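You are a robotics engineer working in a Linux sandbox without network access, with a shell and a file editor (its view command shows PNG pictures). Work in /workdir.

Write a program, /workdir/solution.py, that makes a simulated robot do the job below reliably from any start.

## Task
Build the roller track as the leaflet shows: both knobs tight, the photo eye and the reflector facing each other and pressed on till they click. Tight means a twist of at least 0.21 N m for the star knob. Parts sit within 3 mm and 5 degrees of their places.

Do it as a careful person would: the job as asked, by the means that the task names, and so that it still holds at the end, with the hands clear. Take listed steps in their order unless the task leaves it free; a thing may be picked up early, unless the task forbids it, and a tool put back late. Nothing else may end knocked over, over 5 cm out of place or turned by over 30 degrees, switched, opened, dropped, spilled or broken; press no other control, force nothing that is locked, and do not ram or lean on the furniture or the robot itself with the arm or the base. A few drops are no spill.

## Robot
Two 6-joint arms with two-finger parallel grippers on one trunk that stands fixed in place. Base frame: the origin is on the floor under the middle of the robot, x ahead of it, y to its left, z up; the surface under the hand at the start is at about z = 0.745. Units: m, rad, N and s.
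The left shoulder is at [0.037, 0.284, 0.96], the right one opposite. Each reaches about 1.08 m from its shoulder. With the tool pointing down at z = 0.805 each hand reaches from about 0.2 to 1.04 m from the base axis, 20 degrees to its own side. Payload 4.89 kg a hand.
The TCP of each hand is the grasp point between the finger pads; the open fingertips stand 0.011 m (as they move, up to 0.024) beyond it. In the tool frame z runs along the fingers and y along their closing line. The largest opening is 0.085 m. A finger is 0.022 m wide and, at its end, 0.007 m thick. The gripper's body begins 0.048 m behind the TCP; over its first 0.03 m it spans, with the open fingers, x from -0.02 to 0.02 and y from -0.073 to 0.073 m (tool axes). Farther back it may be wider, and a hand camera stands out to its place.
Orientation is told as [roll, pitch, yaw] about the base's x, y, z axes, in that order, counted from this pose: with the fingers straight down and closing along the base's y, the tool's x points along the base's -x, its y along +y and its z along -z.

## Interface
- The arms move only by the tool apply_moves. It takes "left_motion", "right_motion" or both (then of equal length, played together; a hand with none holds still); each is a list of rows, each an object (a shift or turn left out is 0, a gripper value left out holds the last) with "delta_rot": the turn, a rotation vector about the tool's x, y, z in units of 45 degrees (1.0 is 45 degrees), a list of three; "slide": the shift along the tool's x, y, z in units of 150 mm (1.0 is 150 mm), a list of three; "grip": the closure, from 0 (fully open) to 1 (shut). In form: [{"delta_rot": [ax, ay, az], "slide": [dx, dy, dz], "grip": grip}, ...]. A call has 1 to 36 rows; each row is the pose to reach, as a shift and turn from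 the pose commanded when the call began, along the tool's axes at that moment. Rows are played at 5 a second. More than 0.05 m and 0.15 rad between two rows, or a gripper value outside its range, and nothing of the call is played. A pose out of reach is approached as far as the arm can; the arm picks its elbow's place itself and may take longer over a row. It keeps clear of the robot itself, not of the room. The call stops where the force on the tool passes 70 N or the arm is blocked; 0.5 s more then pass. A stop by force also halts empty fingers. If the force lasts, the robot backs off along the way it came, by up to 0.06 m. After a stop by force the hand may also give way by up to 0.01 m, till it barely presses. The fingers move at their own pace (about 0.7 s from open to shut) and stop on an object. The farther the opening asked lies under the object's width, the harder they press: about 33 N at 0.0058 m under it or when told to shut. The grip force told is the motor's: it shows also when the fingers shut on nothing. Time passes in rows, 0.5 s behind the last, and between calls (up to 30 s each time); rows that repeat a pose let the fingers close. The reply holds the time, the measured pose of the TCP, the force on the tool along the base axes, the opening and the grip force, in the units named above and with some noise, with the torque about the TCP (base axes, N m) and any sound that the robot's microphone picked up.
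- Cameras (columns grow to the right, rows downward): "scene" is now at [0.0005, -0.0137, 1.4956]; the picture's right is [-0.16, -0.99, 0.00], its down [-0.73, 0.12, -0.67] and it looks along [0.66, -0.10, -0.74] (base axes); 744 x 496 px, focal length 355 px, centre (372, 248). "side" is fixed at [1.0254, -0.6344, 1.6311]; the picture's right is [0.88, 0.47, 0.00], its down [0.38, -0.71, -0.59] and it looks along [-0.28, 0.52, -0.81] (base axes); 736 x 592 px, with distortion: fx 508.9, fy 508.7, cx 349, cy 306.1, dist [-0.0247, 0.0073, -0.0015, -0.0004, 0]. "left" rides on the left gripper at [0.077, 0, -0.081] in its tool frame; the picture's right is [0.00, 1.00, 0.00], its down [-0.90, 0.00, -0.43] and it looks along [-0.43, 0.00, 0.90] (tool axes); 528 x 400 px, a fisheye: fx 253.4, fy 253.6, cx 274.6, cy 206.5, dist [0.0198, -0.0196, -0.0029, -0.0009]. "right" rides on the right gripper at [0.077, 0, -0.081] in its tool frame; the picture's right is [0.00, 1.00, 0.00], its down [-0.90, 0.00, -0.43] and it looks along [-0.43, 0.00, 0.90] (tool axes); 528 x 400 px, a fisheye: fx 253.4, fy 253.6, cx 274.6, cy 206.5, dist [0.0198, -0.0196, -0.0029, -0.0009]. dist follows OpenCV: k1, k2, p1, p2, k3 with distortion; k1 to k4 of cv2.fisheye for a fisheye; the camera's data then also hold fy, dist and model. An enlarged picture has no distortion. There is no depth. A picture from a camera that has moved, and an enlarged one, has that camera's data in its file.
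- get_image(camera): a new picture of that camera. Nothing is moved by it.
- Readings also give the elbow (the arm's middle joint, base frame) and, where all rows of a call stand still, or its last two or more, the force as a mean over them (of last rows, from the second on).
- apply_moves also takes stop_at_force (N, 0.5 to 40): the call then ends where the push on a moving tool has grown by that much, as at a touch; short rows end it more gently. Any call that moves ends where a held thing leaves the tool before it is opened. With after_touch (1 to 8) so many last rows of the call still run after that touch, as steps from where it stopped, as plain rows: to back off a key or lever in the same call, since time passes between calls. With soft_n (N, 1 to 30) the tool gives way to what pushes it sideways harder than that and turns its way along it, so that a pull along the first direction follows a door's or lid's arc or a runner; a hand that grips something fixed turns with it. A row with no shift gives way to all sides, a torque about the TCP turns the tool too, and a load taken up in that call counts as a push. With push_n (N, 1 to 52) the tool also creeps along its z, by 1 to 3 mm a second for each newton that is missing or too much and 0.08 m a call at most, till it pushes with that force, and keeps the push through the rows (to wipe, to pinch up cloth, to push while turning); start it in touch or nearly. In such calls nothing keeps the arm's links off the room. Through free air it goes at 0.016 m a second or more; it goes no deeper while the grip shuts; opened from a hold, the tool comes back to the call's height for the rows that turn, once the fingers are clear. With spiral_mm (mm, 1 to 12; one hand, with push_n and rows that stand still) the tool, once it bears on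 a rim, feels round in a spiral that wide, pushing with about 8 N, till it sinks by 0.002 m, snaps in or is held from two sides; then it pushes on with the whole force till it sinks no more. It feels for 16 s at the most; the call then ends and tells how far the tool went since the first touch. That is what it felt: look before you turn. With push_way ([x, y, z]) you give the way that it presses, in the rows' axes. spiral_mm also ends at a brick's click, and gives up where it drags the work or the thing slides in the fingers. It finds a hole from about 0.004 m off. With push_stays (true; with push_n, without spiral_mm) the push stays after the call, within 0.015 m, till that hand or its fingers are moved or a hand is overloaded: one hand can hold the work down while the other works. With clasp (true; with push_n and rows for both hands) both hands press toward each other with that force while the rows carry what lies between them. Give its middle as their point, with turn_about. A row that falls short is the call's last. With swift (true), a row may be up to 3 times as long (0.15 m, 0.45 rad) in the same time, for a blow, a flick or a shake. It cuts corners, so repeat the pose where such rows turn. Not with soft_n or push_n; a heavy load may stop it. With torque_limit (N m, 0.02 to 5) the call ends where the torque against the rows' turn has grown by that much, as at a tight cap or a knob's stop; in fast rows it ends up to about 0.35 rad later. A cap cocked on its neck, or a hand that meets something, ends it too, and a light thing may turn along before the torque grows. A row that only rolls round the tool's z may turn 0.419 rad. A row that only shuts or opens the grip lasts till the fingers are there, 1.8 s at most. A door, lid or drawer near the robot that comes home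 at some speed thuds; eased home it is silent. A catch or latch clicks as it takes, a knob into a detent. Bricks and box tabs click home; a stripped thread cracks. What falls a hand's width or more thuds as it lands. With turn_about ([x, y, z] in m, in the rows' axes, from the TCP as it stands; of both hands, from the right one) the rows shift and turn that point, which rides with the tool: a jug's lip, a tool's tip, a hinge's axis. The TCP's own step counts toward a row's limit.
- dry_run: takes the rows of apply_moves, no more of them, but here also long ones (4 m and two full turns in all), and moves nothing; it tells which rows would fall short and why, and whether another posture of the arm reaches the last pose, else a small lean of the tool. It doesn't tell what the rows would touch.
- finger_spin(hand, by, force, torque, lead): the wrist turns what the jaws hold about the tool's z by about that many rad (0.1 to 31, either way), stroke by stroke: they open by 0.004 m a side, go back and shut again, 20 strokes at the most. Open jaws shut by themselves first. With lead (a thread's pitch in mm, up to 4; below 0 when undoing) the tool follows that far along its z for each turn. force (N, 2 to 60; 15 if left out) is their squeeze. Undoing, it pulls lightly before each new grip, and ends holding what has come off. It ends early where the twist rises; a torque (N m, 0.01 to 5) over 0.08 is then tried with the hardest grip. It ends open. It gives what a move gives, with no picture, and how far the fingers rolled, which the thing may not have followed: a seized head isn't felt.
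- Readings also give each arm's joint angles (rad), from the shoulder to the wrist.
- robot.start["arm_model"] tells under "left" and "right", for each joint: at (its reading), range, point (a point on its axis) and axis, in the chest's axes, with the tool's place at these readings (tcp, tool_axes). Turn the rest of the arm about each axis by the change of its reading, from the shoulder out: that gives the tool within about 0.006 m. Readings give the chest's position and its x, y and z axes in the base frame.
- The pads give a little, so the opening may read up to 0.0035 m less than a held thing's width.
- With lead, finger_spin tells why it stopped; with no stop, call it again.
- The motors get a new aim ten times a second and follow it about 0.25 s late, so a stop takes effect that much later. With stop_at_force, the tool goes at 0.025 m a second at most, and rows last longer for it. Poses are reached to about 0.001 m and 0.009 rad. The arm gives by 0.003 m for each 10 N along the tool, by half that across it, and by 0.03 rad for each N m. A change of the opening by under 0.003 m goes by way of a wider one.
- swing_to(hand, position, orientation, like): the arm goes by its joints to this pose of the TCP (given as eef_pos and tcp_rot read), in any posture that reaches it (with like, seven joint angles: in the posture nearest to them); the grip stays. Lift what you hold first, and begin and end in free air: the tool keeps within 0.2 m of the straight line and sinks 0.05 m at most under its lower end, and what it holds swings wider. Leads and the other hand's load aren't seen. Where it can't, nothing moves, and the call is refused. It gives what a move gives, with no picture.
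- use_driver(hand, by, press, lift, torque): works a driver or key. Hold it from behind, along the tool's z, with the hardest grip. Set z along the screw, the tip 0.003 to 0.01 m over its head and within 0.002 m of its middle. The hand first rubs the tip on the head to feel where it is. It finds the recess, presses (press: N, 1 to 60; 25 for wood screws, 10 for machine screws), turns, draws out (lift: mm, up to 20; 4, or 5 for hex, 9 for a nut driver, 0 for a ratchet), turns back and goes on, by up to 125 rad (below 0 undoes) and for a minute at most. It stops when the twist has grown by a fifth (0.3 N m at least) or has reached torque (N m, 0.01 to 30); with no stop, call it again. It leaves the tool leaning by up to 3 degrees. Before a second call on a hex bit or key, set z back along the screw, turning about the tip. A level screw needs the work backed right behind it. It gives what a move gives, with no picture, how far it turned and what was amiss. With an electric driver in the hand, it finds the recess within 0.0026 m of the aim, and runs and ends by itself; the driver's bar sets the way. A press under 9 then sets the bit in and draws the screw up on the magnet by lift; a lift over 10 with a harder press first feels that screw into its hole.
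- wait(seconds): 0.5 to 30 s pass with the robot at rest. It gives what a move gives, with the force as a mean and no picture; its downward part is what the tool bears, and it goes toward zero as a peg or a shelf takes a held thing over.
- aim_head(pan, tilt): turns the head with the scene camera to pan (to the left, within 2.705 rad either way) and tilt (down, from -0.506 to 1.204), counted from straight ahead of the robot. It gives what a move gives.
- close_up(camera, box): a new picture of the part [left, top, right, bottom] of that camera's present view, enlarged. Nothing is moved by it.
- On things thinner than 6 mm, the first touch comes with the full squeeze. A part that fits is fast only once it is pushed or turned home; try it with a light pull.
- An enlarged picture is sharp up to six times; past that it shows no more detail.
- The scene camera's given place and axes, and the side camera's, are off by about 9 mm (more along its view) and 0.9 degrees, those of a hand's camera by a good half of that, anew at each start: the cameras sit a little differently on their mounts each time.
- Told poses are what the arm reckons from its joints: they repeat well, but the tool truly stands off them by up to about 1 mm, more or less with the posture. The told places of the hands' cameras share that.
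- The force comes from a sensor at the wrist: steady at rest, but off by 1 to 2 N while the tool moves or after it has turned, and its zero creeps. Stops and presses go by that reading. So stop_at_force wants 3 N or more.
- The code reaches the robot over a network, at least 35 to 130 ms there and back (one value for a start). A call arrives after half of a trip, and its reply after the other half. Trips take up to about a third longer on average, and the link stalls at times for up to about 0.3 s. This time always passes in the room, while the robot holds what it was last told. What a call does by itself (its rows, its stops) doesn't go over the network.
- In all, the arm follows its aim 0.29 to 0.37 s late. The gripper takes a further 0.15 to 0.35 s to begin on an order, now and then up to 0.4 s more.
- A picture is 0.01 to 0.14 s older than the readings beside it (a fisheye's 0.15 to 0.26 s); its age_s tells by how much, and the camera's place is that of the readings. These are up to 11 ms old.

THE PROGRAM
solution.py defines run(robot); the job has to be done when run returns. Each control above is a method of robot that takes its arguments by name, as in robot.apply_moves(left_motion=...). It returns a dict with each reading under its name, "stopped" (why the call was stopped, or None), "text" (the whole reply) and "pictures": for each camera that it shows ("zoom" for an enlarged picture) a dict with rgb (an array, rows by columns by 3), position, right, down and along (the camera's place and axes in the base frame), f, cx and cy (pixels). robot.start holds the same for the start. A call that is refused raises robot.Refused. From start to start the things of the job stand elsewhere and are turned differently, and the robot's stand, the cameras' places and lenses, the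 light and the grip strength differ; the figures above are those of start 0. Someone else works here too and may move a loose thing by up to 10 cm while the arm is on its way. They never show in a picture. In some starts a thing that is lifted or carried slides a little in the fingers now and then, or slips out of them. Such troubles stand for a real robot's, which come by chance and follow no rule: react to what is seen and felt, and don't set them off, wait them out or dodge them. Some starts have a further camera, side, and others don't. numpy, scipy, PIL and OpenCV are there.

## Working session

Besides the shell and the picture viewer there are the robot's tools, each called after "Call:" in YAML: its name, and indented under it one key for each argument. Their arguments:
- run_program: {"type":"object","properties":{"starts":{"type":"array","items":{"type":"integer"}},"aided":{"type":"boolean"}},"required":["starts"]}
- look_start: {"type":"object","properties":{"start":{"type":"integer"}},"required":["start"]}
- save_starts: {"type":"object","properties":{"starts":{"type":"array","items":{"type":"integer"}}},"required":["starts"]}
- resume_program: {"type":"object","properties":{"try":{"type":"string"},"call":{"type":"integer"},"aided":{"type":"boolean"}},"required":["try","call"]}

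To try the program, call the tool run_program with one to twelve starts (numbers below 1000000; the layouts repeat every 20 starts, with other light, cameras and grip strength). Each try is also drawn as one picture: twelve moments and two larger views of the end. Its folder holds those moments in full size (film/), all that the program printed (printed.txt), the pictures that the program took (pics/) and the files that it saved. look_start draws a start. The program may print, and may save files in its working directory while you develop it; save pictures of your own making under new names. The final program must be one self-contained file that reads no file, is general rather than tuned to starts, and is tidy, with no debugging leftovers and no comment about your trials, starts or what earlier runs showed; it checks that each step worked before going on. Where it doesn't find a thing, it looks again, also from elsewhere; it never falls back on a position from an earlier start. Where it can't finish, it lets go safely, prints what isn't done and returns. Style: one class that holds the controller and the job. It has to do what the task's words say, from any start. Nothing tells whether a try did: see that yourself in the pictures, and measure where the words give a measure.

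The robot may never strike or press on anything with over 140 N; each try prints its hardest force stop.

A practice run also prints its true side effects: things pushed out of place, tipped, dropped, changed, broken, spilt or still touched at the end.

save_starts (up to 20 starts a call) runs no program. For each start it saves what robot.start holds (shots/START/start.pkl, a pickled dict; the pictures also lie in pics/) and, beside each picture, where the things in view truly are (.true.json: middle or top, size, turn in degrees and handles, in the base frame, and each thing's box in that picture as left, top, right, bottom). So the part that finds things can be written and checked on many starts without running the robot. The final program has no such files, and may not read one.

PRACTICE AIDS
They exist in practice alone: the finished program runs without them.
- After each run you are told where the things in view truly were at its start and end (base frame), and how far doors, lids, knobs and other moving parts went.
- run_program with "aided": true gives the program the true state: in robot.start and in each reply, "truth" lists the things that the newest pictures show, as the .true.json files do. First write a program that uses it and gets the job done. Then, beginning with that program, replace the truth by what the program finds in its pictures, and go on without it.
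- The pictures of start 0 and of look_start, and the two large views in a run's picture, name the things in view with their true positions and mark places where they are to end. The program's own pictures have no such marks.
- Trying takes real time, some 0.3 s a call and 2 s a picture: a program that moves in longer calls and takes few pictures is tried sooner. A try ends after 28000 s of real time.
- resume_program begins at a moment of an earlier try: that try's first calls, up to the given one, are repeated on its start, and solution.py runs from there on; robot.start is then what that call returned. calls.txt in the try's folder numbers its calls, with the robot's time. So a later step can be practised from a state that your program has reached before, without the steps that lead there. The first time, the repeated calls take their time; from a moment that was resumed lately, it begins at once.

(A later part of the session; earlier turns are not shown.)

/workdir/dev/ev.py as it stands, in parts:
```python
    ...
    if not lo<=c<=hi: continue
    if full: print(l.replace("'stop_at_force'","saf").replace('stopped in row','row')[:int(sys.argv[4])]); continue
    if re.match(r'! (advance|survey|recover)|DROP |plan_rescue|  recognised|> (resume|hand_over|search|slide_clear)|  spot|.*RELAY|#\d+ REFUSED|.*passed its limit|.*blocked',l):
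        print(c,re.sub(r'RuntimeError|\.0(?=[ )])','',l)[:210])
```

Call:
run_program:
  starts: [131,133,134,139,135,137]
  aided: true

```text
start 131: the program ran to its end; ended at 2470 s after 706 calls; force stops 0; side effects: none; picture: runs/029_start131/film.png
truly, at the start (base frame, m): track bed middle [0.536, -0.085, 0.788], turned -90.0 degrees; side frame middle [0.574, -0.295, 0.762], turned -5.0 degrees; guide rail middle [0.505, -0.387, 0.754], turned 0.0 degrees; side frame middle [0.601, -0.337, 0.762], turned 0.0 degrees; guide rail middle [0.622, -0.456, 0.754], turned 177.0 degrees; conveyor roller middle [0.322, 0.021, 0.757], turned -125.0 degrees; conveyor roller middle [0.456, 0.059, 0.757], turned 157.0 degrees; conveyor roller middle [0.599, 0.202, 0.763], turned -5.0 degrees; conveyor roller middle [0.651, 0.197, 0.763], turned -5.0 degrees; conveyor roller middle [0.734, 0.196, 0.76], turned 122.0 degrees; end stop middle [0.688, -0.042, 0.771], turned 72.0 degrees; star knob middle [0.388, -0.078, 0.753], turned 160.0 degrees; star knob middle [0.668, 0.059, 0.753], turned -123.0 degrees; photo eye middle [0.729, 0.033, 0.76], turned 97.0 degrees; reflector middle [0.665, -0.142, 0.76], turned -50.0 degrees; roller cradle middle [0.599, 0.202, 0.755], turned -95.0 degrees
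truly, at the end (base frame, m): track bed middle [0.536, -0.085, 0.788], turned -90.0 degrees; side frame middle [0.49, -0.084, 0.78], turned 90.0 degrees; guide rail middle [0.44, -0.124, 0.754], turned -89.0 degrees; side frame middle [0.582, -0.084, 0.78], turned 90.0 degrees; guide rail middle [0.491, -0.085, 0.806], turned -90.0 degrees; conveyor roller middle [0.536, 0.02, 0.791], turned 90.0 degrees; conveyor roller middle [0.536, -0.105, 0.791], turned 90.0 degrees; conveyor roller middle [0.536, -0.147, 0.791], turned -90.0 degrees; conveyor roller middle [0.536, -0.021, 0.791], turned -90.0 degrees; conveyor roller middle [0.536, -0.063, 0.791], turned -90.0 degrees; end stop middle [0.536, -0.19, 0.789], turned -90.0 degrees; star knob middle [0.388, -0.078, 0.753], turned 160.0 degrees; star knob middle [0.668, 0.059, 0.753], turned -123.0 degrees; photo eye middle [0.729, 0.033, 0.76], turned 97.0 degrees; reflector middle [0.665, -0.142, 0.76], turned -50.0 degrees; fuse box middle [0.461, -0.915, 0.748], turned -88.0 degrees
roller: it slipped out of the fingers (practice)
stop: it slipped out of the fingers
rail: it slipped out of the fingers (practice)
rail: the fingers met something
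rail: the fingers met something
rail: the fingers met something
rail: the fingers met something
rail: the fingers met something
rail: the fingers met something
rail: the fingers met something
rail: the fingers met something
Not done: rail, knob, knob, eye, reflector

start 133: the program ran to its end; ended at 1472 s after 363 calls; force stops 0; side effects: none; picture: runs/029_start133/film.png
truly, at the start (base frame, m): track bed middle [0.703, 0.052, 0.788], turned -91.0 degrees; side frame middle [0.634, -0.14, 0.762], turned -175.0 degrees; guide rail middle [0.756, -0.235, 0.754], turned 2.0 degrees; side frame middle [0.767, -0.193, 0.762], turned 2.0 degrees; guide rail middle [0.782, -0.319, 0.754], turned -15.0 degrees; conveyor roller middle [0.485, 0.341, 0.757], turned -131.0 degrees; conveyor roller middle [0.666, 0.399, 0.76], turned 163.0 degrees; conveyor roller middle [0.508, 0.293, 0.757], turned -97.0 degrees; conveyor roller middle [0.788, 0.308, 0.763], turned 0.0 degrees; conveyor roller middle [0.873, 0.131, 0.757], turned -4.0 degrees; end stop middle [0.81, 0.042, 0.771], turned -4.0 degrees; star knob middle [0.549, 0.145, 0.753], turned 97.0 degrees; star knob middle [0.849, -0.055, 0.753], turned -95.0 degrees; photo eye middle [0.547, 0.093, 0.76], turned -171.0 degrees; reflector middle [0.799, 0.46, 0.76], turned -44.0 degrees; yellow lens middle [0.636, 0.565, 0.761], turned -90.0 degrees
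truly, at the end (base frame, m): track bed middle [0.703, 0.052, 0.788], turned -91.0 degrees; side frame middle [0.788, 0.043, 0.762], turned -91.0 degrees; guide rail middle [0.756, -0.235, 0.754], turned 2.0 degrees; side frame middle [0.657, 0.053, 0.78], turned 89.0 degrees; guide rail middle [0.782, -0.319, 0.754], turned -15.0 degrees; conveyor roller middle [0.485, 0.341, 0.757], turned -131.0 degrees; conveyor roller middle [0.666, 0.399, 0.76], turned 163.0 degrees; conveyor roller middle [0.508, 0.293, 0.757], turned -97.0 degrees; conveyor roller middle [0.788, 0.308, 0.763], turned 0.0 degrees; conveyor roller middle [0.873, 0.131, 0.757], turned -4.0 degrees; end stop middle [0.821, 0.042, 0.771], turned -1.0 degrees; star knob middle [0.549, 0.145, 0.753], turned 97.0 degrees; star knob middle [0.849, -0.055, 0.753], turned -95.0 degrees; photo eye middle [0.547, 0.093, 0.76], turned -171.0 degrees; reflector middle [0.799, 0.46, 0.76], turned -44.0 degrees
frame: it slipped out of the fingers (practice)
frame: the fingers met something
frame: the fingers met something
frame: the fingers met something
frame: the fingers met something
frame: the fingers met something
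frame: the fingers met something
frame: the fingers met something
frame: the fingers met something
Not done: frame, roller, roller, roller, roller, roller, stop, rail, rail, knob, knob, eye, reflector

start 134: the program ran to its end; ended at 2105 s after 574 calls; force stops 0; side effects: none; picture: runs/029_start134/film.png
truly, at the start (base frame, m): track bed middle [0.558, 0.112, 0.788], turned -95.0 degrees; side frame middle [0.615, -0.13, 0.762], turned 5.0 degrees; guide rail middle [0.601, -0.189, 0.754], turned 0.0 degrees; side frame middle [0.571, -0.353, 0.762], turned 180.0 degrees; guide rail middle [0.595, -0.234, 0.754], turned -179.0 degrees; conveyor roller middle [0.364, 0.315, 0.757], turned 8.0 degrees; conveyor roller middle [0.547, 0.351, 0.763], turned 0.0 degrees; conveyor roller middle [0.599, 0.351, 0.763], turned 0.0 degrees; conveyor roller middle [0.651, 0.351, 0.763], turned 0.0 degrees; conveyor roller middle [0.592, 0.431, 0.757], turned -118.0 degrees; end stop middle [0.736, 0.134, 0.771], turned 8.0 degrees; star knob middle [0.681, 0.077, 0.753], turned -8.0 degrees; star knob middle [0.701, -0.007, 0.753], turned 170.0 degrees; photo eye middle [0.835, 0.38, 0.76], turned -38.0 degrees; reflector middle [0.398, 0.099, 0.76], turned -92.0 degrees; roller cradle middle [0.599, 0.351, 0.755], turned -90.0 degrees
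truly, at the end (base frame, m): track bed middle [0.558, 0.112, 0.788], turned -95.0 degrees; side frame middle [0.512, 0.117, 0.78], turned 85.0 degrees; guide rail middle [0.601, -0.189, 0.754], turned 0.0 degrees; side frame middle [0.604, 0.109, 0.78], turned -95.0 degrees; guide rail middle [0.596, -0.235, 0.754], turned -179.0 degrees; conveyor roller middle [0.567, 0.218, 0.791], turned -95.0 degrees; conveyor roller middle [0.557, 0.092, 0.791], turned -95.0 degrees; conveyor roller middle [0.56, 0.134, 0.791], turned 85.0 degrees; conveyor roller middle [0.557, -0.212, 0.757], turned 91.0 degrees; conveyor roller middle [0.563, 0.176, 0.791], turned -95.0 degrees; end stop middle [0.736, 0.134, 0.771], turned 8.0 degrees; star knob middle [0.681, 0.077, 0.753], turned -8.0 degrees; star knob middle [0.701, -0.007, 0.753], turned 170.0 degrees; photo eye middle [0.835, 0.38, 0.76], turned -38.0 degrees; reflector middle [0.398, 0.099, 0.76], turned -92.0 degrees; bearing box middle [0.461, -0.82, 0.75], turned -88.0 degrees
roller: it slipped out of the fingers
roller: it slipped out of the fingers (practice)
roller: it slipped out of the fingers
roller: it slipped out of the fingers (practice)
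roller: the fingers met something
roller: the fingers met something
roller: the fingers met something
roller: the fingers met something
roller: the fingers met something
roller: the fingers met something
roller: the fingers met something
Not done: roller, stop, rail, rail, knob, knob, eye, reflector

start 139: the program ran to its end; ended at 2115 s after 519 calls; force stops 0; side effects: none; picture: runs/029_start139/film.png
truly, at the start (base frame, m): track bed middle [0.543, 0.008, 0.788], turned -91.0 degrees; side frame middle [0.553, -0.187, 0.762], turned -179.0 degrees; guide rail middle [0.695, -0.279, 0.754], turned -176.0 degrees; side frame middle [0.601, -0.237, 0.762], turned 0.0 degrees; guide rail middle [0.434, -0.397, 0.754], turned 45.0 degrees; conveyor roller middle [0.342, 0.24, 0.757], turned -126.0 degrees; conveyor roller middle [0.534, 0.258, 0.763], turned 0.0 degrees; conveyor roller middle [0.687, 0.082, 0.757], turned -65.0 degrees; conveyor roller middle [0.638, 0.258, 0.763], turned 0.0 degrees; conveyor roller middle [0.784, 0.333, 0.757], turned -37.0 degrees; end stop middle [0.695, -0.024, 0.771], turned -70.0 degrees; star knob middle [0.731, 0.134, 0.753], turned 22.0 degrees; star knob middle [0.685, -0.114, 0.753], turned -178.0 degrees; photo eye middle [0.735, -0.152, 0.76], turned -173.0 degrees; reflector middle [0.445, 0.106, 0.76], turned 88.0 degrees; roller cradle middle [0.586, 0.258, 0.755], turned -90.0 degrees
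truly, at the end (base frame, m): track bed middle [0.543, 0.008, 0.788], turned -91.0 degrees; side frame middle [0.589, 0.008, 0.78], turned 89.0 degrees; guide rail middle [0.588, 0.008, 0.806], turned -91.0 degrees; side frame middle [0.497, 0.009, 0.78], turned 89.0 degrees; guide rail middle [0.497, 0.01, 0.806], turned 90.0 degrees; conveyor roller middle [0.544, 0.072, 0.791], turned 89.0 degrees; conveyor roller middle [0.542, -0.054, 0.791], turned 89.0 degrees; conveyor roller middle [0.543, 0.029, 0.791], turned -91.0 degrees; conveyor roller middle [0.543, -0.012, 0.791], turned -91.0 degrees; conveyor roller middle [0.544, 0.114, 0.791], turned -90.0 degrees; end stop middle [0.541, -0.096, 0.789], turned -91.0 degrees; star knob middle [0.495, -0.119, 0.823], turned -177.0 degrees; star knob middle [0.587, -0.12, 0.823], turned 66.0 degrees; photo eye middle [0.501, 0.137, 0.83], turned -90.0 degrees; reflector middle [0.589, 0.136, 0.83], turned -91.0 degrees; fuse box middle [0.461, -0.815, 0.748], turned -88.0 degrees
frame: it slipped out of the fingers
frame: it slipped out of the fingers
frame: it slipped out of the fingers (practice)
roller: it slipped out of the fingers (practice)
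rail: it slipped out of the fingers

start 135: the program ran to its end; ended at 1773 s after 429 calls; force stops 0; side effects: none; picture: runs/029_start135/film.png
truly, at the start (base frame, m): track bed middle [0.511, -0.031, 0.788], turned -86.0 degrees; side frame middle [0.641, -0.514, 0.762], turned -163.0 degrees; guide rail middle [0.63, -0.295, 0.754], turned 10.0 degrees; side frame middle [0.585, -0.228, 0.762], turned 2.0 degrees; guide rail middle [0.54, -0.413, 0.754], turned 0.0 degrees; conveyor roller middle [0.468, 0.26, 0.763], turned -12.0 degrees; conveyor roller middle [0.519, 0.249, 0.763], turned -12.0 degrees; conveyor roller middle [0.361, 0.288, 0.757], turned -7.0 degrees; conveyor roller middle [0.62, 0.227, 0.763], turned -12.0 degrees; conveyor roller middle [0.671, 0.216, 0.763], turned -12.0 degrees; end stop middle [0.676, 0.007, 0.771], turned 73.0 degrees; star knob middle [0.635, -0.066, 0.753], turned -18.0 degrees; star knob middle [0.685, 0.074, 0.753], turned -83.0 degrees; photo eye middle [0.369, -0.001, 0.76], turned 106.0 degrees; reflector middle [0.746, 0.277, 0.76], turned 68.0 degrees; roller cradle middle [0.57, 0.238, 0.755], turned -102.0 degrees
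truly, at the end (base frame, m): track bed middle [0.511, -0.031, 0.788], turned -86.0 degrees; side frame middle [0.465, -0.033, 0.78], turned 94.0 degrees; guide rail middle [0.556, -0.028, 0.806], turned 94.0 degrees; side frame middle [0.556, -0.028, 0.78], turned 94.0 degrees; guide rail middle [0.465, -0.034, 0.806], turned 94.0 degrees; conveyor roller middle [0.512, -0.051, 0.791], turned -86.0 degrees; conveyor roller middle [0.514, -0.094, 0.791], turned -86.0 degrees; conveyor roller middle [0.504, 0.074, 0.791], turned -87.0 degrees; conveyor roller middle [0.506, 0.032, 0.791], turned -87.0 degrees; conveyor roller middle [0.509, -0.009, 0.791], turned -87.0 degrees; end stop middle [0.517, -0.136, 0.789], turned -86.0 degrees; star knob middle [0.565, -0.156, 0.823], turned -139.0 degrees; star knob middle [0.473, -0.162, 0.823], turned 135.0 degrees; photo eye middle [0.459, 0.094, 0.83], turned -86.0 degrees; reflector middle [0.547, 0.1, 0.83], turned -86.0 degrees; fuse box middle [0.461, -0.865, 0.748], turned -88.0 degrees
frame: it slipped out of the fingers (practice)
roller: it slipped out of the fingers (practice)
roller: the fingers met something

start 137: the program ran to its end; ended at 1813 s after 447 calls; force stops 0; side effects: none; picture: runs/029_start137/film.png
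truly, at the start (base frame, m): track bed middle [0.411, -0.11, 0.788], turned -174.0 degrees; side frame middle [0.519, -0.263, 0.762], turned 4.0 degrees; guide rail middle [0.6, -0.364, 0.754], turned -178.0 degrees; side frame middle [0.684, -0.319, 0.762], turned 0.0 degrees; guide rail middle [0.508, -0.545, 0.754], turned 137.0 degrees; conveyor roller middle [0.414, 0.031, 0.757], turned 70.0 degrees; conveyor roller middle [0.419, 0.176, 0.757], turned -45.0 degrees; conveyor roller middle [0.697, 0.284, 0.757], turned 28.0 degrees; conveyor roller middle [0.319, 0.122, 0.757], turned -110.0 degrees; conveyor roller middle [0.652, 0.158, 0.761], turned -60.0 degrees; end stop middle [0.578, 0.054, 0.771], turned 70.0 degrees; star knob middle [0.708, -0.182, 0.753], turned 56.0 degrees; star knob middle [0.628, -0.155, 0.753], turned -52.0 degrees; photo eye middle [0.726, 0.038, 0.76], turned 109.0 degrees; reflector middle [0.723, -0.09, 0.76], turned -17.0 degrees; roller cradle middle [0.586, 0.158, 0.755], turned -90.0 degrees
truly, at the end (base frame, m): track bed middle [0.411, -0.11, 0.788], turned -174.0 degrees; side frame middle [0.407, -0.064, 0.78], turned 6.0 degrees; guide rail middle [0.416, -0.155, 0.806], turned -175.0 degrees; side frame middle [0.417, -0.155, 0.78], turned 5.0 degrees; guide rail middle [0.407, -0.064, 0.806], turned -174.0 degrees; conveyor roller middle [0.391, -0.112, 0.791], turned 5.0 degrees; conveyor roller middle [0.433, -0.108, 0.791], turned -174.0 degrees; conveyor roller middle [0.516, -0.1, 0.791], turned -175.0 degrees; conveyor roller middle [0.475, -0.104, 0.791], turned 6.0 degrees; conveyor roller middle [0.349, -0.116, 0.791], turned -174.0 degrees; end stop middle [0.308, -0.119, 0.789], turned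 -174.0 degrees; star knob middle [0.28, -0.076, 0.823], turned 136.0 degrees; star knob middle [0.289, -0.168, 0.823], turned 1.0 degrees; photo eye middle [0.535, -0.054, 0.83], turned -174.0 degrees; reflector middle [0.543, -0.141, 0.83], turned -174.0 degrees; fuse box middle [0.461, -0.915, 0.748], turned -88.0 degrees
roller: it slipped out of the fingers
stop: it slipped out of the fingers (practice)
rail: it slipped out of the fingers
knob: it slipped out of the fingers
```

```bash
cd /workdir; for r in 131 133 134 135 137 139; do echo "=== $r"; grep -n "DROP \|^plan\|slide_clear\|^! advance\|recognised" runs/029_start$r/dev.txt | awk '/DROP /{on=1} on' | grep -v "^[0-9]*:plan .* c-\?0\.[0-4]" | sed 's/RuntimeError//; s/\.0\([ )]\)/\1/g' | cut -c1-175 | head -17; done
```

```text
=== 131
174:DROP roller hug 8 18 (574.8 -477.2 757)(0.00 0.00 -3.22)
180:! advance ('it slipped out of the fingers (practice)')
209:  recognised roller cpu 7 ('(574 -475.9 756.5)(0.47 4.36 176.72)', 'up', '(0.00 0.05 1.00)', 'e0.61 c0.95 m1.09 n885') TRUE (575 -475 757) yaw -93 tilt 2
255:plan roller right (733.7 194.3 759.3)(-1.74 6.10 32.19) (-8 0 18.8)(0.00 180.00 0.00) o38 c0.57 
282:plan roller right (455.1 58.2 757.8)(1.49 -2.14 67.32) (32 0 15.8)(0.00 180.00 0.00) o38 c2.17 RELAY
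285:plan roller right (456.8 60 752.8)(0.93 -1.27 66.59) (32 0 18.8)(0.00 180.00 0.00) o38 c2.26 RELAY
331:plan roller right (574 -475.9 756.5)(0.00 0.00 176.76) (0 0 15.8)(0.00 180.00 0.00) o38 c8.40 
335:> slide_clear roller t=641
349:  recognised roller cpu 7 ('(574.8 -485.7 756)(0.69 6.78 176.67)', 'up', '(0.01 0.08 1.00)', 'e0.59 c0.98 m1.05 n945') TRUE (575 -485 757) yaw -93 tilt 49
352:plan roller right (574.8 -485.7 756)(0.00 0.00 176.79) (10.2 0 23.3)(-0.00 -154.79 -0.00) o29 c4.60 
357:> slide_clear roller t=730
371:  recognised roller cpu 8 ('(574.7 -495.2 755.9)(-0.42 -0.03 -3.33)', 'up', '(0.00 -0.01 1.00)', 'e0.57 c0.99 m1.00 n944') TRUE (575 -494 757) yaw 87 tilt 94
374:plan roller right (574.7 -495.2 755.9)(0.00 0.00 -3.33) (0 0 15.8)(0.00 180.00 0.00) o32 c0.61 
412:! advance ('it slipped out of the fingers')
440:  recognised stop cpu 27 ('(664.6 -70.2 751.2)(36.01 101.87 107.28)', 'up', '(0.00 1.00 0.05)', 'e0.60 c0.92 m0.92 n1777') TRUE (681 -49 754) yaw 51 tilt 87
452:plan_rescue stop right (699.1 -65.7 768.8)(-167.15 58.83 -1.28) w52 o66 c-1.09 up [0. 0. 1.] handed onward
485:  recognised stop cpu 20 ('(390.1 58 743.6)(-0.03 -0.07 -90.29)', 'up', '(0.00 0.00 1.00)', 'e0.68 c0.96 m1.08 n1910') TRUE (391 59 771) yaw 180 tilt 0
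=== 133
72:DROP frame hug 65 42 (779.8 26.1 745)(0.00 0.00 89.08)
77:! advance ('it slipped out of the fingers (practice)')
97:  recognised frame cpu 36 ('(780.3 26.5 745.2)(0.19 0.13 89.13)', 'up', '(0.00 0.00 1.00)', 'e0.77 c0.98 m1.38 n2330') TRUE (780 26 762) yaw -91 tilt 0
145:plan frame right (780.3 26.5 745)(0.00 0.00 89.13) (7 0 38.1)(0.00 180.00 0.00) o21 c6.42 
148:> slide_clear frame t=348
153:! advance ('the fingers met something')
176:  recognised frame cpu 25 ('(780.2 26.7 745.4)(0.31 0.31 89.14)', 'up', '(0.00 0.01 1.00)', 'e0.77 c0.98 m1.38 n2326') TRUE (780 26 762) yaw -91 tilt 0
194:plan frame left (780.2 26.7 745)(0.00 0.00 89.14) (7 -0 38.1)(180.00 -0.00 0.00) o21 c5.68 
198:> slide_clear frame t=494
203:! advance ('the fingers met something')
229:  recognised frame cpu 28 ('(780.6 26.2 745.4)(-0.20 -0.11 89.15)', 'up', '(-0.00 -0.00 1.00)', 'e0.74 c0.98 m1.31 n2200') TRUE (780 26 762) yaw -91 tilt 0
247:plan frame right (780.6 26.2 745)(0.00 0.00 89.15) (7 -0 44.1)(180.00 -0.00 0.00) o21 c4.43 
251:> slide_clear frame t=650
256:! advance ('the fingers met something')
281:  recognised frame cpu 33 ('(780.3 26.6 745.2)(0.11 0.06 89.13)', 'up', '(0.00 0.00 1.00)', 'e0.76 c0.98 m1.35 n2358') TRUE (780 26 762) yaw -91 tilt 0
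299:plan frame left (780.3 26.6 745)(0.00 0.00 89.13) (7 0 44.1)(0.00 180.00 0.00) o21 c2.30 
302:> slide_clear frame t=793
=== 134
263:DROP roller hug 65 48 (635.7 60.9 757)(-0.00 -0.00 -94.70)
269:! advance ('it slipped out of the fingers (practice)')
290:  recognised roller cpu 7 ('(637.1 59.9 756.4)(-5.26 -4.61 85.10)', 'up', '(-0.00 -0.11 0.99)', 'e0.60 c0.94 m0.99 n845') TRUE (636 61 757) yaw 175 tilt 17
314:! advance ('it slipped out of the fingers')
336:  recognised roller cpu 8 ('(547.4 349.7 763)(3.62 3.27 90.52)', 'up', '(0.00 0.08 1.00)', 'e0.64 c0.96 m1.11 n919') TRUE (547 350 763) yaw 1 tilt 30
377:plan roller left (636.1 59.6 756.9)(1.57 -1.71 85.04) (5.2 0 22.7)(-0.00 -167.39 -0.00) o29 c6.61 
381:> slide_clear roller t=856
405:  recognised roller cpu 8 ('(641.1 77.8 756.4)(-2.78 -3.09 85.21)', 'up', '(0.01 -0.07 1.00)', 'e0.55 c0.94 m0.90 n938') TRUE (641 79 757) yaw 175 tilt 26
408:plan roller left (641.1 77.8 756.4)(0.00 0.00 85.26) (-2.8 0 22.7)(-0.00 -167.39 -0.00) o29 c6.44 
411:> slide_clear roller t=961
430:  recognised roller cpu 7 ('(640.3 58 756.3)(-0.59 -0.72 85.19)', 'up', '(0.00 -0.01 1.00)', 'e0.56 c0.95 m0.94 n938') TRUE (640 59 757) yaw 175 tilt 26
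433:plan roller left (640.3 58 756.3)(0.00 0.00 85.19) (10.2 0 23.3)(-0.00 -154.79 -0.00) o29 c5.85 
436:> slide_clear roller t=1059
442:DROP roller hug 8 12 (554.2 -213.1 757)(0.00 0.00 1.26)
447:! advance ('it slipped out of the fingers (practice)')
468:  recognised roller cpu 8 ('(557.6 -213.4 756)(0.04 0.17 1.00)', 'up', '(-0.00 0.00 1.00)', 'e0.66 c0.91 m0.98 n938') TRUE (557 -212 757) yaw 91 tilt 26
481:plan roller right (557.6 -213.4 756)(0.00 0.00 1.00) (0 0 15.8)(0.00 180.00 0.00) o38 c9.04 
=== 135
99:DROP frame hug 8 8 (638.7 -311.5 745)(0.00 0.00 9.55)
104:! advance ('it slipped out of the fingers (practice)')
125:  recognised frame cpu 23 ('(637.7 -311.4 745.6)(0.12 0.08 9.72)', 'up', '(-0.00 0.00 1.00)', 'e0.74 c0.99 m1.36 n2238') TRUE (638 -311 762) yaw 10 tilt 0
133:  recognised eye cpu 1 None TRUE (369 -1 760) yaw 106 tilt 0
140:  recognised eye cpu 20 ('(371.2 -0.7 745.6)(0.37 -0.88 -163.96)', 'up', '(-0.00 0.01 1.00)', 'e0.71 c0.78 m1.07 n1159') TRUE (369 -1 760) yaw 106 tilt 0
250:DROP roller hug 65 52 (586.5 22.5 757)(0.00 0.00 -86.25)
256:! advance ('it slipped out of the fingers (practice)')
281:  recognised roller cpu 7 ('(586.1 22.4 757.1)(-2.24 -2.20 93.01)', 'up', '(-0.00 -0.05 1.00)', 'e0.63 c0.94 m1.09 n875') TRUE (586 22 757) yaw -177 tilt 17
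348:plan roller right (586.1 22.4 757.1)(0.00 0.00 93.02) (0 0 20.8)(0.00 180.00 0.00) o38 c9.27 
352:> slide_clear roller t=792
365:  recognised roller cpu 8 ('(598.6 8.8 756.4)(-0.46 -0.19 93.67)', 'up', '(-0.00 -0.01 1.00)', 'e0.60 c0.95 m1.02 n944') TRUE (599 9 757) yaw -176 tilt 26
368:plan roller right (598.6 8.8 756.4)(0.00 0.00 93.67) (2.8 0 22.7)(0.00 167.39 0.00) o32 c4.56 
371:> slide_clear roller t=860
376:! advance ('the fingers met something')
401:  recognised roller cpu 7 ('(598.8 9.9 757.3)(3.88 3.16 93.85)', 'up', '(0.01 0.08 1.00)', 'e0.56 c0.95 m0.99 n937') TRUE (599 9 757) yaw -176 tilt 26
411:  recognised stop cpu 21 ('(680.3 -2.1 744)(-0.31 1.10 152.68)', 'up', '(-0.01 0.01 1.00)', 'e0.67 c0.95 m0.97 n1757') TRUE (681 -1 771) yaw 63 tilt 0
424:plan roller right (598.8 9.9 757.3)(0.00 0.00 93.88) (13.2 -0 22.7)(-178.91 0.00 19.76) o32 c3.85 
=== 137
307:DROP stop hug 65 22 (374.5 -192.3 745)(0.00 0.00 5.66)
313:! advance ('it slipped out of the fingers (practice)')
336:  recognised stop cpu 19 ('(373.4 -190.7 744.6)(1.11 0.05 3.37)', 'up', '(-0.00 0.02 1.00)', 'e0.64 c0.92 m1.03 n1855') TRUE (374 -192 771) yaw -87 tilt 0
348:plan stop right (373.4 -190.7 745)(0.00 0.00 3.37) (21.2 0 55.9)(-0.00 -167.39 -0.00) o25 c3.93 
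352:> slide_clear stop t=717
372:  recognised stop cpu 21 ('(532.4 -191.8 744.3)(0.47 -0.05 3.07)', 'up', '(0.00 0.01 1.00)', 'e0.62 c1.00 m0.99 n1946') TRUE (533 -192 771) yaw -87 tilt 0
413:! advance ('it slipped out of the fingers')
434:  recognised rail cpu 16 ('(520.6 -478.4 763.7)(55.27 171.29 0.61)', 'up', '(0.00 0.01 -1.00)', 'e0.70 c1.00 m1.37 n1602') TRUE (521 -479 754) yaw 144 tilt 0
553:! advance ('it slipped out of the fingers')
580:  recognised knob cpu 8 ('(595.3 -146.7 745.4)(0.21 0.31 -1.38)', 'up', '(-0.01 0.00 1.00)', 'e0.70 c0.85 m1.19 n1048') TRUE (596 -147 753) yaw -30 tilt 0
=== 139
212:DROP frame hug 65 8 (619 37.8 745)(0.00 0.00 89.58)
217:! advance ('it slipped out of the fingers (practice)')
241:  recognised frame cpu 32 ('(619.7 38.2 744.7)(0.13 0.04 89.24)', 'up', '(0.00 0.00 1.00)', 'e0.74 c0.99 m1.32 n2371') TRUE (620 38 762) yaw -91 tilt 0
412:DROP roller hug 8 18 (436.1 -361 757)(-0.00 -0.00 -134.73)
418:! advance ('it slipped out of the fingers (practice)')
441:  recognised roller cpu 8 ('(439.5 -362.2 756.5)(-0.17 -0.06 45.48)', 'up', '(-0.00 -0.00 1.00)', 'e0.58 c0.95 m0.97 n855') TRUE (440 -362 757) yaw 136 tilt 3
454:plan roller right (439.5 -362.2 756.5)(0.00 0.00 45.48) (0 0 15.8)(0.00 180.00 0.00) o32 c8.52 
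457:> slide_clear roller t=1065
475:  recognised roller cpu 7 ('(431.5 -354.7 756.6)(3.10 1.18 45.64)', 'up', '(0.00 0.06 1.00)', 'e0.53 c0.98 m0.96 n876') TRUE (432 -355 757) yaw 136 tilt 49
478:plan roller right (431.5 -354.7 756.6)(0.00 0.00 45.64) (5.2 0 22.7)(-0.00 -167.39 -0.00) o29 c4.37 
481:> slide_clear roller t=1162
500:  recognised roller cpu 8 ('(425.2 -347.6 756)(11.33 5.01 45.48)', 'up', '(-0.00 0.21 0.98)', 'e0.54 c0.90 m0.89 n899') TRUE (425 -348 757) yaw -44 tilt 94
503:plan roller right (425.2 -347.6 756)(0.00 0.00 45.68) (0 0 15.8)(0.00 180.00 0.00) o32 c0.63 
593:! advance ('it slipped out of the fingers')
618:  recognised rail cpu 14 ('(693.7 -279 762.9)(-179.42 -7.49 0.08)', 'up', '(-0.00 -0.01 -1.00)', 'e0.69 c1.00 m1.27 n1576') TRUE (694 -279 754) yaw -175 tilt 0
```

```bash
cd /workdir; sh_() { sed -n "$2" runs/029_start$1/dev.txt | grep -v "^<\|^    fit\|^> \(audit\|examine\|take\|survey\|recover\)" | sed "s/'stop_at_force'/saf/; s/stopped in row/row/; s/RuntimeError//" | cut -c1-150; }; echo 133; sh_ 133 145,154p; sh_ 133 197,203p; echo 135; sh_ 135 368,376p; sh_ 135 424,440p; echo 134; sh_ 134 381,388p;  sh_ 134 481,495p; echo 131; n=$(grep -n "DROP rail" runs/029_start131/dev.txt | cut -d: -f1); tail -n +$n runs/029_start131/dev.txt | grep -A5 "DROP \|^plan rail\|> slide_clear" | grep -v "^<\|^    fit\|^--" | sed "s/'stop_at_force'/saf/; s/stopped in row/row/; s/RuntimeError//" | cut -c1-150 | sed -n 1,48p
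```

```text
133
plan frame right (780.3 26.5 745.0)(0.00 0.00 89.13) (7.0 0.0 38.1)(0.00 180.00 0.00) o21 c6.42 
  #94 r   (780.7 33.7 178.5) F(-0.6 -0.2 -0.1) T(0.02 -0.07 -0.02) o20.5 g0 
> slide_clear frame t=348
  #96 r   (780.7 33.6 128.4) F(0.2 0.6 0.5) T(-0.11 0.01 -0.01) o20.5 g0 
  #97 r  {saf: 8} (781.0 33.7 70.0) F(-0.8 0.2 1.1) T(-0.02 -0.04 0.00) o20.5 g0 row 18 (right hand): FORCE
! take ('the fingers met something')
! advance ('the fingers met something')
> slide_clear frame t=494
  #131 l   (780.7 33.8 128.1) F(-0.7 2.4 2.7) T(-0.36 -0.01 -0.13) o20.5 g0 
  #132 l  {saf: 8} (781.1 33.8 70.1) F(-0.5 0.5 1.1) T(-0.05 -0.02 0.01) o20.5 g0 row 18 (left hand): FORCE
! take ('the fingers met something')
! advance ('the fingers met something')
135
plan roller right (598.6 8.8 756.4)(0.00 0.00 93.67) (2.8 0.0 22.7)(0.00 167.39 0.00) o32 c4.56 
  #248 r   (599.2 -6.2 112.6) F(-0.1 0.4 -0.6) T(0.00 -0.01 0.03) o32.0 g0 
> slide_clear roller t=860
  #250 r   (598.3 12.1 123.2) F(0.0 0.5 -0.9) T(-0.01 0.01 0.01) o32.0 g0 
  #251 r  {saf: 8} (598.5 11.4 36.4) F(-1.0 0.2 1.7) T(-0.04 -0.05 -0.02) o32.0 g0 row 24 (right hand): FORCE
! take ('the fingers met something')
! advance ('the fingers met something')
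plan roller right (598.8 9.9 757.3)(0.00 0.00 93.88) (13.2 -0.0 22.7)(-178.91 0.00 19.76) o32 c3.85 
  #296 r   (646.3 24.6 324.3) F(-2.5 3.0 1.6) T(-0.44 -0.33 -0.12) o32.0 g0 
  #297 r   (596.3 40.6 113.3) F(-3.5 4.3 1.2) T(-0.64 -0.52 -0.02) o32.0 g0 
> slide_clear roller t=1061
  #299 r   (597.3 20.4 123.5) F(-3.7 4.5 1.4) T(-0.66 -0.54 -0.02) o32.0 g0 
  #300 r  {saf: 8} (597.9 20.9 36.6) F(-1.2 -1.4 7.1) T(0.03 0.11 0.02) o32.3 g1 
  #301 r   (598.0 21.3 36.6) F(-1.7 -0.8 8.1) T(0.07 0.03 0.03) o23.7 g34 
  #302 r  {saf: 10} (597.8 21.0 63.3) F(-0.6 0.4 -1.3) T(-0.06 -0.08 0.02) o23.7 g34 
> insert  t=1074
  #303 r   (501.2 -94.5 104.0) F(1.8 -1.9 -1.4) T(0.34 0.26 0.10) o23.7 g34 
  #305 r   (501.2 -94.5 93.3) F(1.4 -2.5 -1.7) T(0.40 0.17 0.11) o23.7 g34 
  #306 r  {saf: 6} (501.7 -94.6 87.2) F(-0.1 0.2 -0.4) T(-0.03 0.01 0.01) o23.7 g34 
134
> slide_clear roller t=856
  #251 l   (496.4 709.1 403.1) F(-4.7 5.0 2.1) T(-0.58 -0.92 0.15) o29.4 g0 
  #252 l   (398.5 779.8 404.0) F(-3.8 4.6 1.8) T(-0.55 -0.77 0.09) o29.4 g0 
  #253 l   (398.4 779.8 405.0) F(-4.1 4.9 1.9) T(-0.62 -0.83 0.10) o29.4 g0 
  #254 l   (399.7 779.7 405.1) F(-4.3 5.0 1.9) T(-0.63 -0.83 0.10) o29.4 g0 
  #255 r   (633.6 59.5 389.9) F(6.0 3.8 -1.8) T(-0.50 0.79 0.01) o0.0 g26 
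  #256 r   (631.7 61.8 135.3) F(6.8 3.7 -1.4) T(-0.51 0.90 0.02) o0.0 g26 
  #257 r   (635.7 60.5 135.3) F(6.2 4.0 -1.1) T(-0.58 0.80 -0.01) o0.0 g26 
plan roller right (557.6 -213.4 756.0)(0.00 0.00 1.00) (0.0 0.0 15.8)(0.00 180.00 0.00) o38 c9.04 
  #338 r   (556.8 -213.4 193.4) F(5.8 3.4 -1.0) T(-0.46 0.75 0.00) o38.4 g0 
  #339 r   (556.7 -213.5 107.2) F(5.7 3.2 -2.0) T(-0.40 0.73 0.03) o38.4 g0 
> slide_clear roller t=1211
  #341 r   (556.7 -212.6 118.1) F(5.5 2.7 -2.4) T(-0.39 0.73 -0.01) o38.4 g0 
  #342 r  {saf: 8} (557.3 -212.5 41.4) F(-0.8 0.7 1.5) T(-0.09 -0.11 0.05) o38.4 g0 row 22 (right hand): FORCE
! take ('the fingers met something')
! advance ('the fingers met something')
  #343 r   (556.5 -212.5 41.3) F(-0.2 0.6 0.8) T(-0.07 -0.03 0.03) o46.4 g0 
  #344 r   (556.8 -212.5 110.8) F(0.1 -0.1 0.0) T(0.03 -0.02 0.03) o46.4 g0 
  #345 r   (450.7 -409.9 355.2) F(0.7 0.8 0.3) T(-0.08 0.11 0.02) o85.1 g0 
131
DROP rail hug 65 50 (458.5 -125.7 745.0)(0.00 0.00 -89.95)
  #362 l   (459.6 -82.6 129.4) F(-1.0 1.6 -3.2) T(-0.24 -0.02 -0.06) o15.9 g43 
  #363 l  {saf: 5} (459.2 -82.3 79.2) F(0.2 -0.2 -0.3) T(0.06 0.04 0.02) o15.9 g43 
  #364 l   (459.2 -82.3 79.3) F(0.8 0.2 -0.2) T(-0.03 0.10 0.01) o24.1 g0 
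  #365 l   (459.2 -82.7 149.2) F(0.1 -0.2 0.1) T(0.02 0.03 0.00) o24.1 g0 
! advance ('it slipped out of the fingers (practice)')
plan rail right (620.9 -456.9 745.0)(0.01 0.00 176.76) (42.0 -0.0 29.6)(180.00 -0.00 0.00) o30 c-0.09 
  #396 r   (577.9 -455.1 293.1) F(0.0 -0.5 0.4) T(0.15 0.12 -0.01) o29.6 g0 
  #397 r   (579.0 -455.6 170.6) F(0.3 -0.5 0.1) T(0.16 0.19 -0.01) o29.6 g0 
> take   t=1340
  #399 r   (579.2 -455.6 120.4) F(0.0 -0.8 0.3) T(0.19 0.13 -0.02) o29.6 g0 
plan rail right (459.7 -125.2 745.0)(0.00 0.00 89.86) (42.0 -0.0 32.1)(180.00 -0.00 0.00) o21 c8.09 
  #417 r   (460.7 -83.5 171.7) F(0.4 -0.5 1.0) T(0.19 0.25 -0.02) o20.9 g0 
  #418 r   (460.7 -82.7 171.7) F(0.1 -0.8 1.1) T(0.19 0.22 -0.03) o20.9 g0 
> slide_clear rail t=1389
  #420 r   (413.4 -765.6 406.6) F(0.0 -0.4 0.9) T(0.12 0.15 -0.01) o20.9 g0 
  #421 r   (399.2 -778.9 407.5) F(0.5 0.0 0.7) T(0.06 0.22 -0.01) o20.9 g0 
  #422 r   (399.1 -778.9 405.5) F(0.4 0.0 1.1) T(0.06 0.20 0.00) o20.9 g0 
  #423 l   (470.4 -111.4 405.3) F(0.6 -2.1 2.0) T(0.35 -0.03 0.07) o0.0 g35 
  #424 l   (455.9 -125.8 135.3) F(0.8 -1.7 2.3) T(0.29 -0.01 0.06) o0.0 g34 
plan rail left (439.1 -125.1 745.0)(0.00 0.00 91.12) (42.0 -0.0 29.6)(180.00 -0.00 0.00) o21 c6.19 
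  #440 l   (439.6 -85.2 319.3) F(-0.2 1.8 -2.0) T(-0.29 0.06 -0.06) o20.3 g0 
  #441 l   (438.9 -83.2 169.8) F(-0.6 1.8 -2.8) T(-0.28 0.03 -0.06) o20.3 g0 
> slide_clear rail t=1491
> take   t=1491
  #443 l   (438.6 -83.6 119.4) F(-1.0 2.1 -2.0) T(-0.31 -0.03 -0.06) o20.3 g0 
  #444 l  {saf: 8} (437.7 -83.8 40.0) F(-1.4 -0.8 -1.0) T(0.09 0.00 -0.04) o20.3 g0 row 23 (left hand): FORCE
! take ('the fingers met something')
! advance ('the fingers met something')
plan rail right (439.8 -125.6 745.0)(0.00 0.00 90.96) (47.3 -0.0 31.5)(-178.91 0.00 19.76) o21 c6.60 
  #478 r   (467.8 -77.2 320.5) F(0.3 -0.3 0.4) T(0.13 0.16 0.00) o21.5 g0 
  #479 r   (438.3 -48.4 167.7) F(0.0 0.2 1.1) T(0.11 0.17 -0.01) o21.5 g0 
> slide_clear rail t=1634
> take   t=1634
  #481 r   (438.9 -79.2 121.3) F(-0.1 0.2 1.3) T(0.11 0.15 -0.01) o21.5 g0 
  #482 r  {saf: 8} (438.7 -78.1 43.4) F(-0.5 0.0 -0.2) T(0.00 0.04 -0.01) o21.2 g0 row 22 (right hand): FORCE
! take ('the fingers met something')
! advance ('the fingers met something')
plan rail left (439.3 -125.2 745.0)(0.00 0.00 91.12) (59.3 -0.0 34.0)(-178.91 0.00 19.76) o21 c6.22 
  #515 l   (439.6 -42.3 320.6) F(0.6 -0.7 -0.2) T(0.08 0.07 -0.03) o20.9 g0 
  #516 l   (438.1 -35.5 170.4) F(0.9 0.1 0.2) T(-0.03 0.12 -0.03) o20.9 g0 
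> slide_clear rail t=1773
> take   t=1773
  #518 l   (438.3 -65.8 123.8) F(0.7 -0.5 -0.5) T(0.04 0.09 -0.02) o20.9 g0 
  #519 l  {saf: 8} (437.5 -66.2 42.8) F(-1.4 0.4 -0.1) T(-0.07 -0.09 0.01) o20.9 g0 row 23 (left hand): FORCE
! take ('the fingers met something')
! advance ('the fingers met something')
plan rail right (439.7 -125.7 745.0)(0.00 0.00 90.96) (-42.0 0.0 29.6)(0.00 180.00 0.00) o30 c6.41 
```

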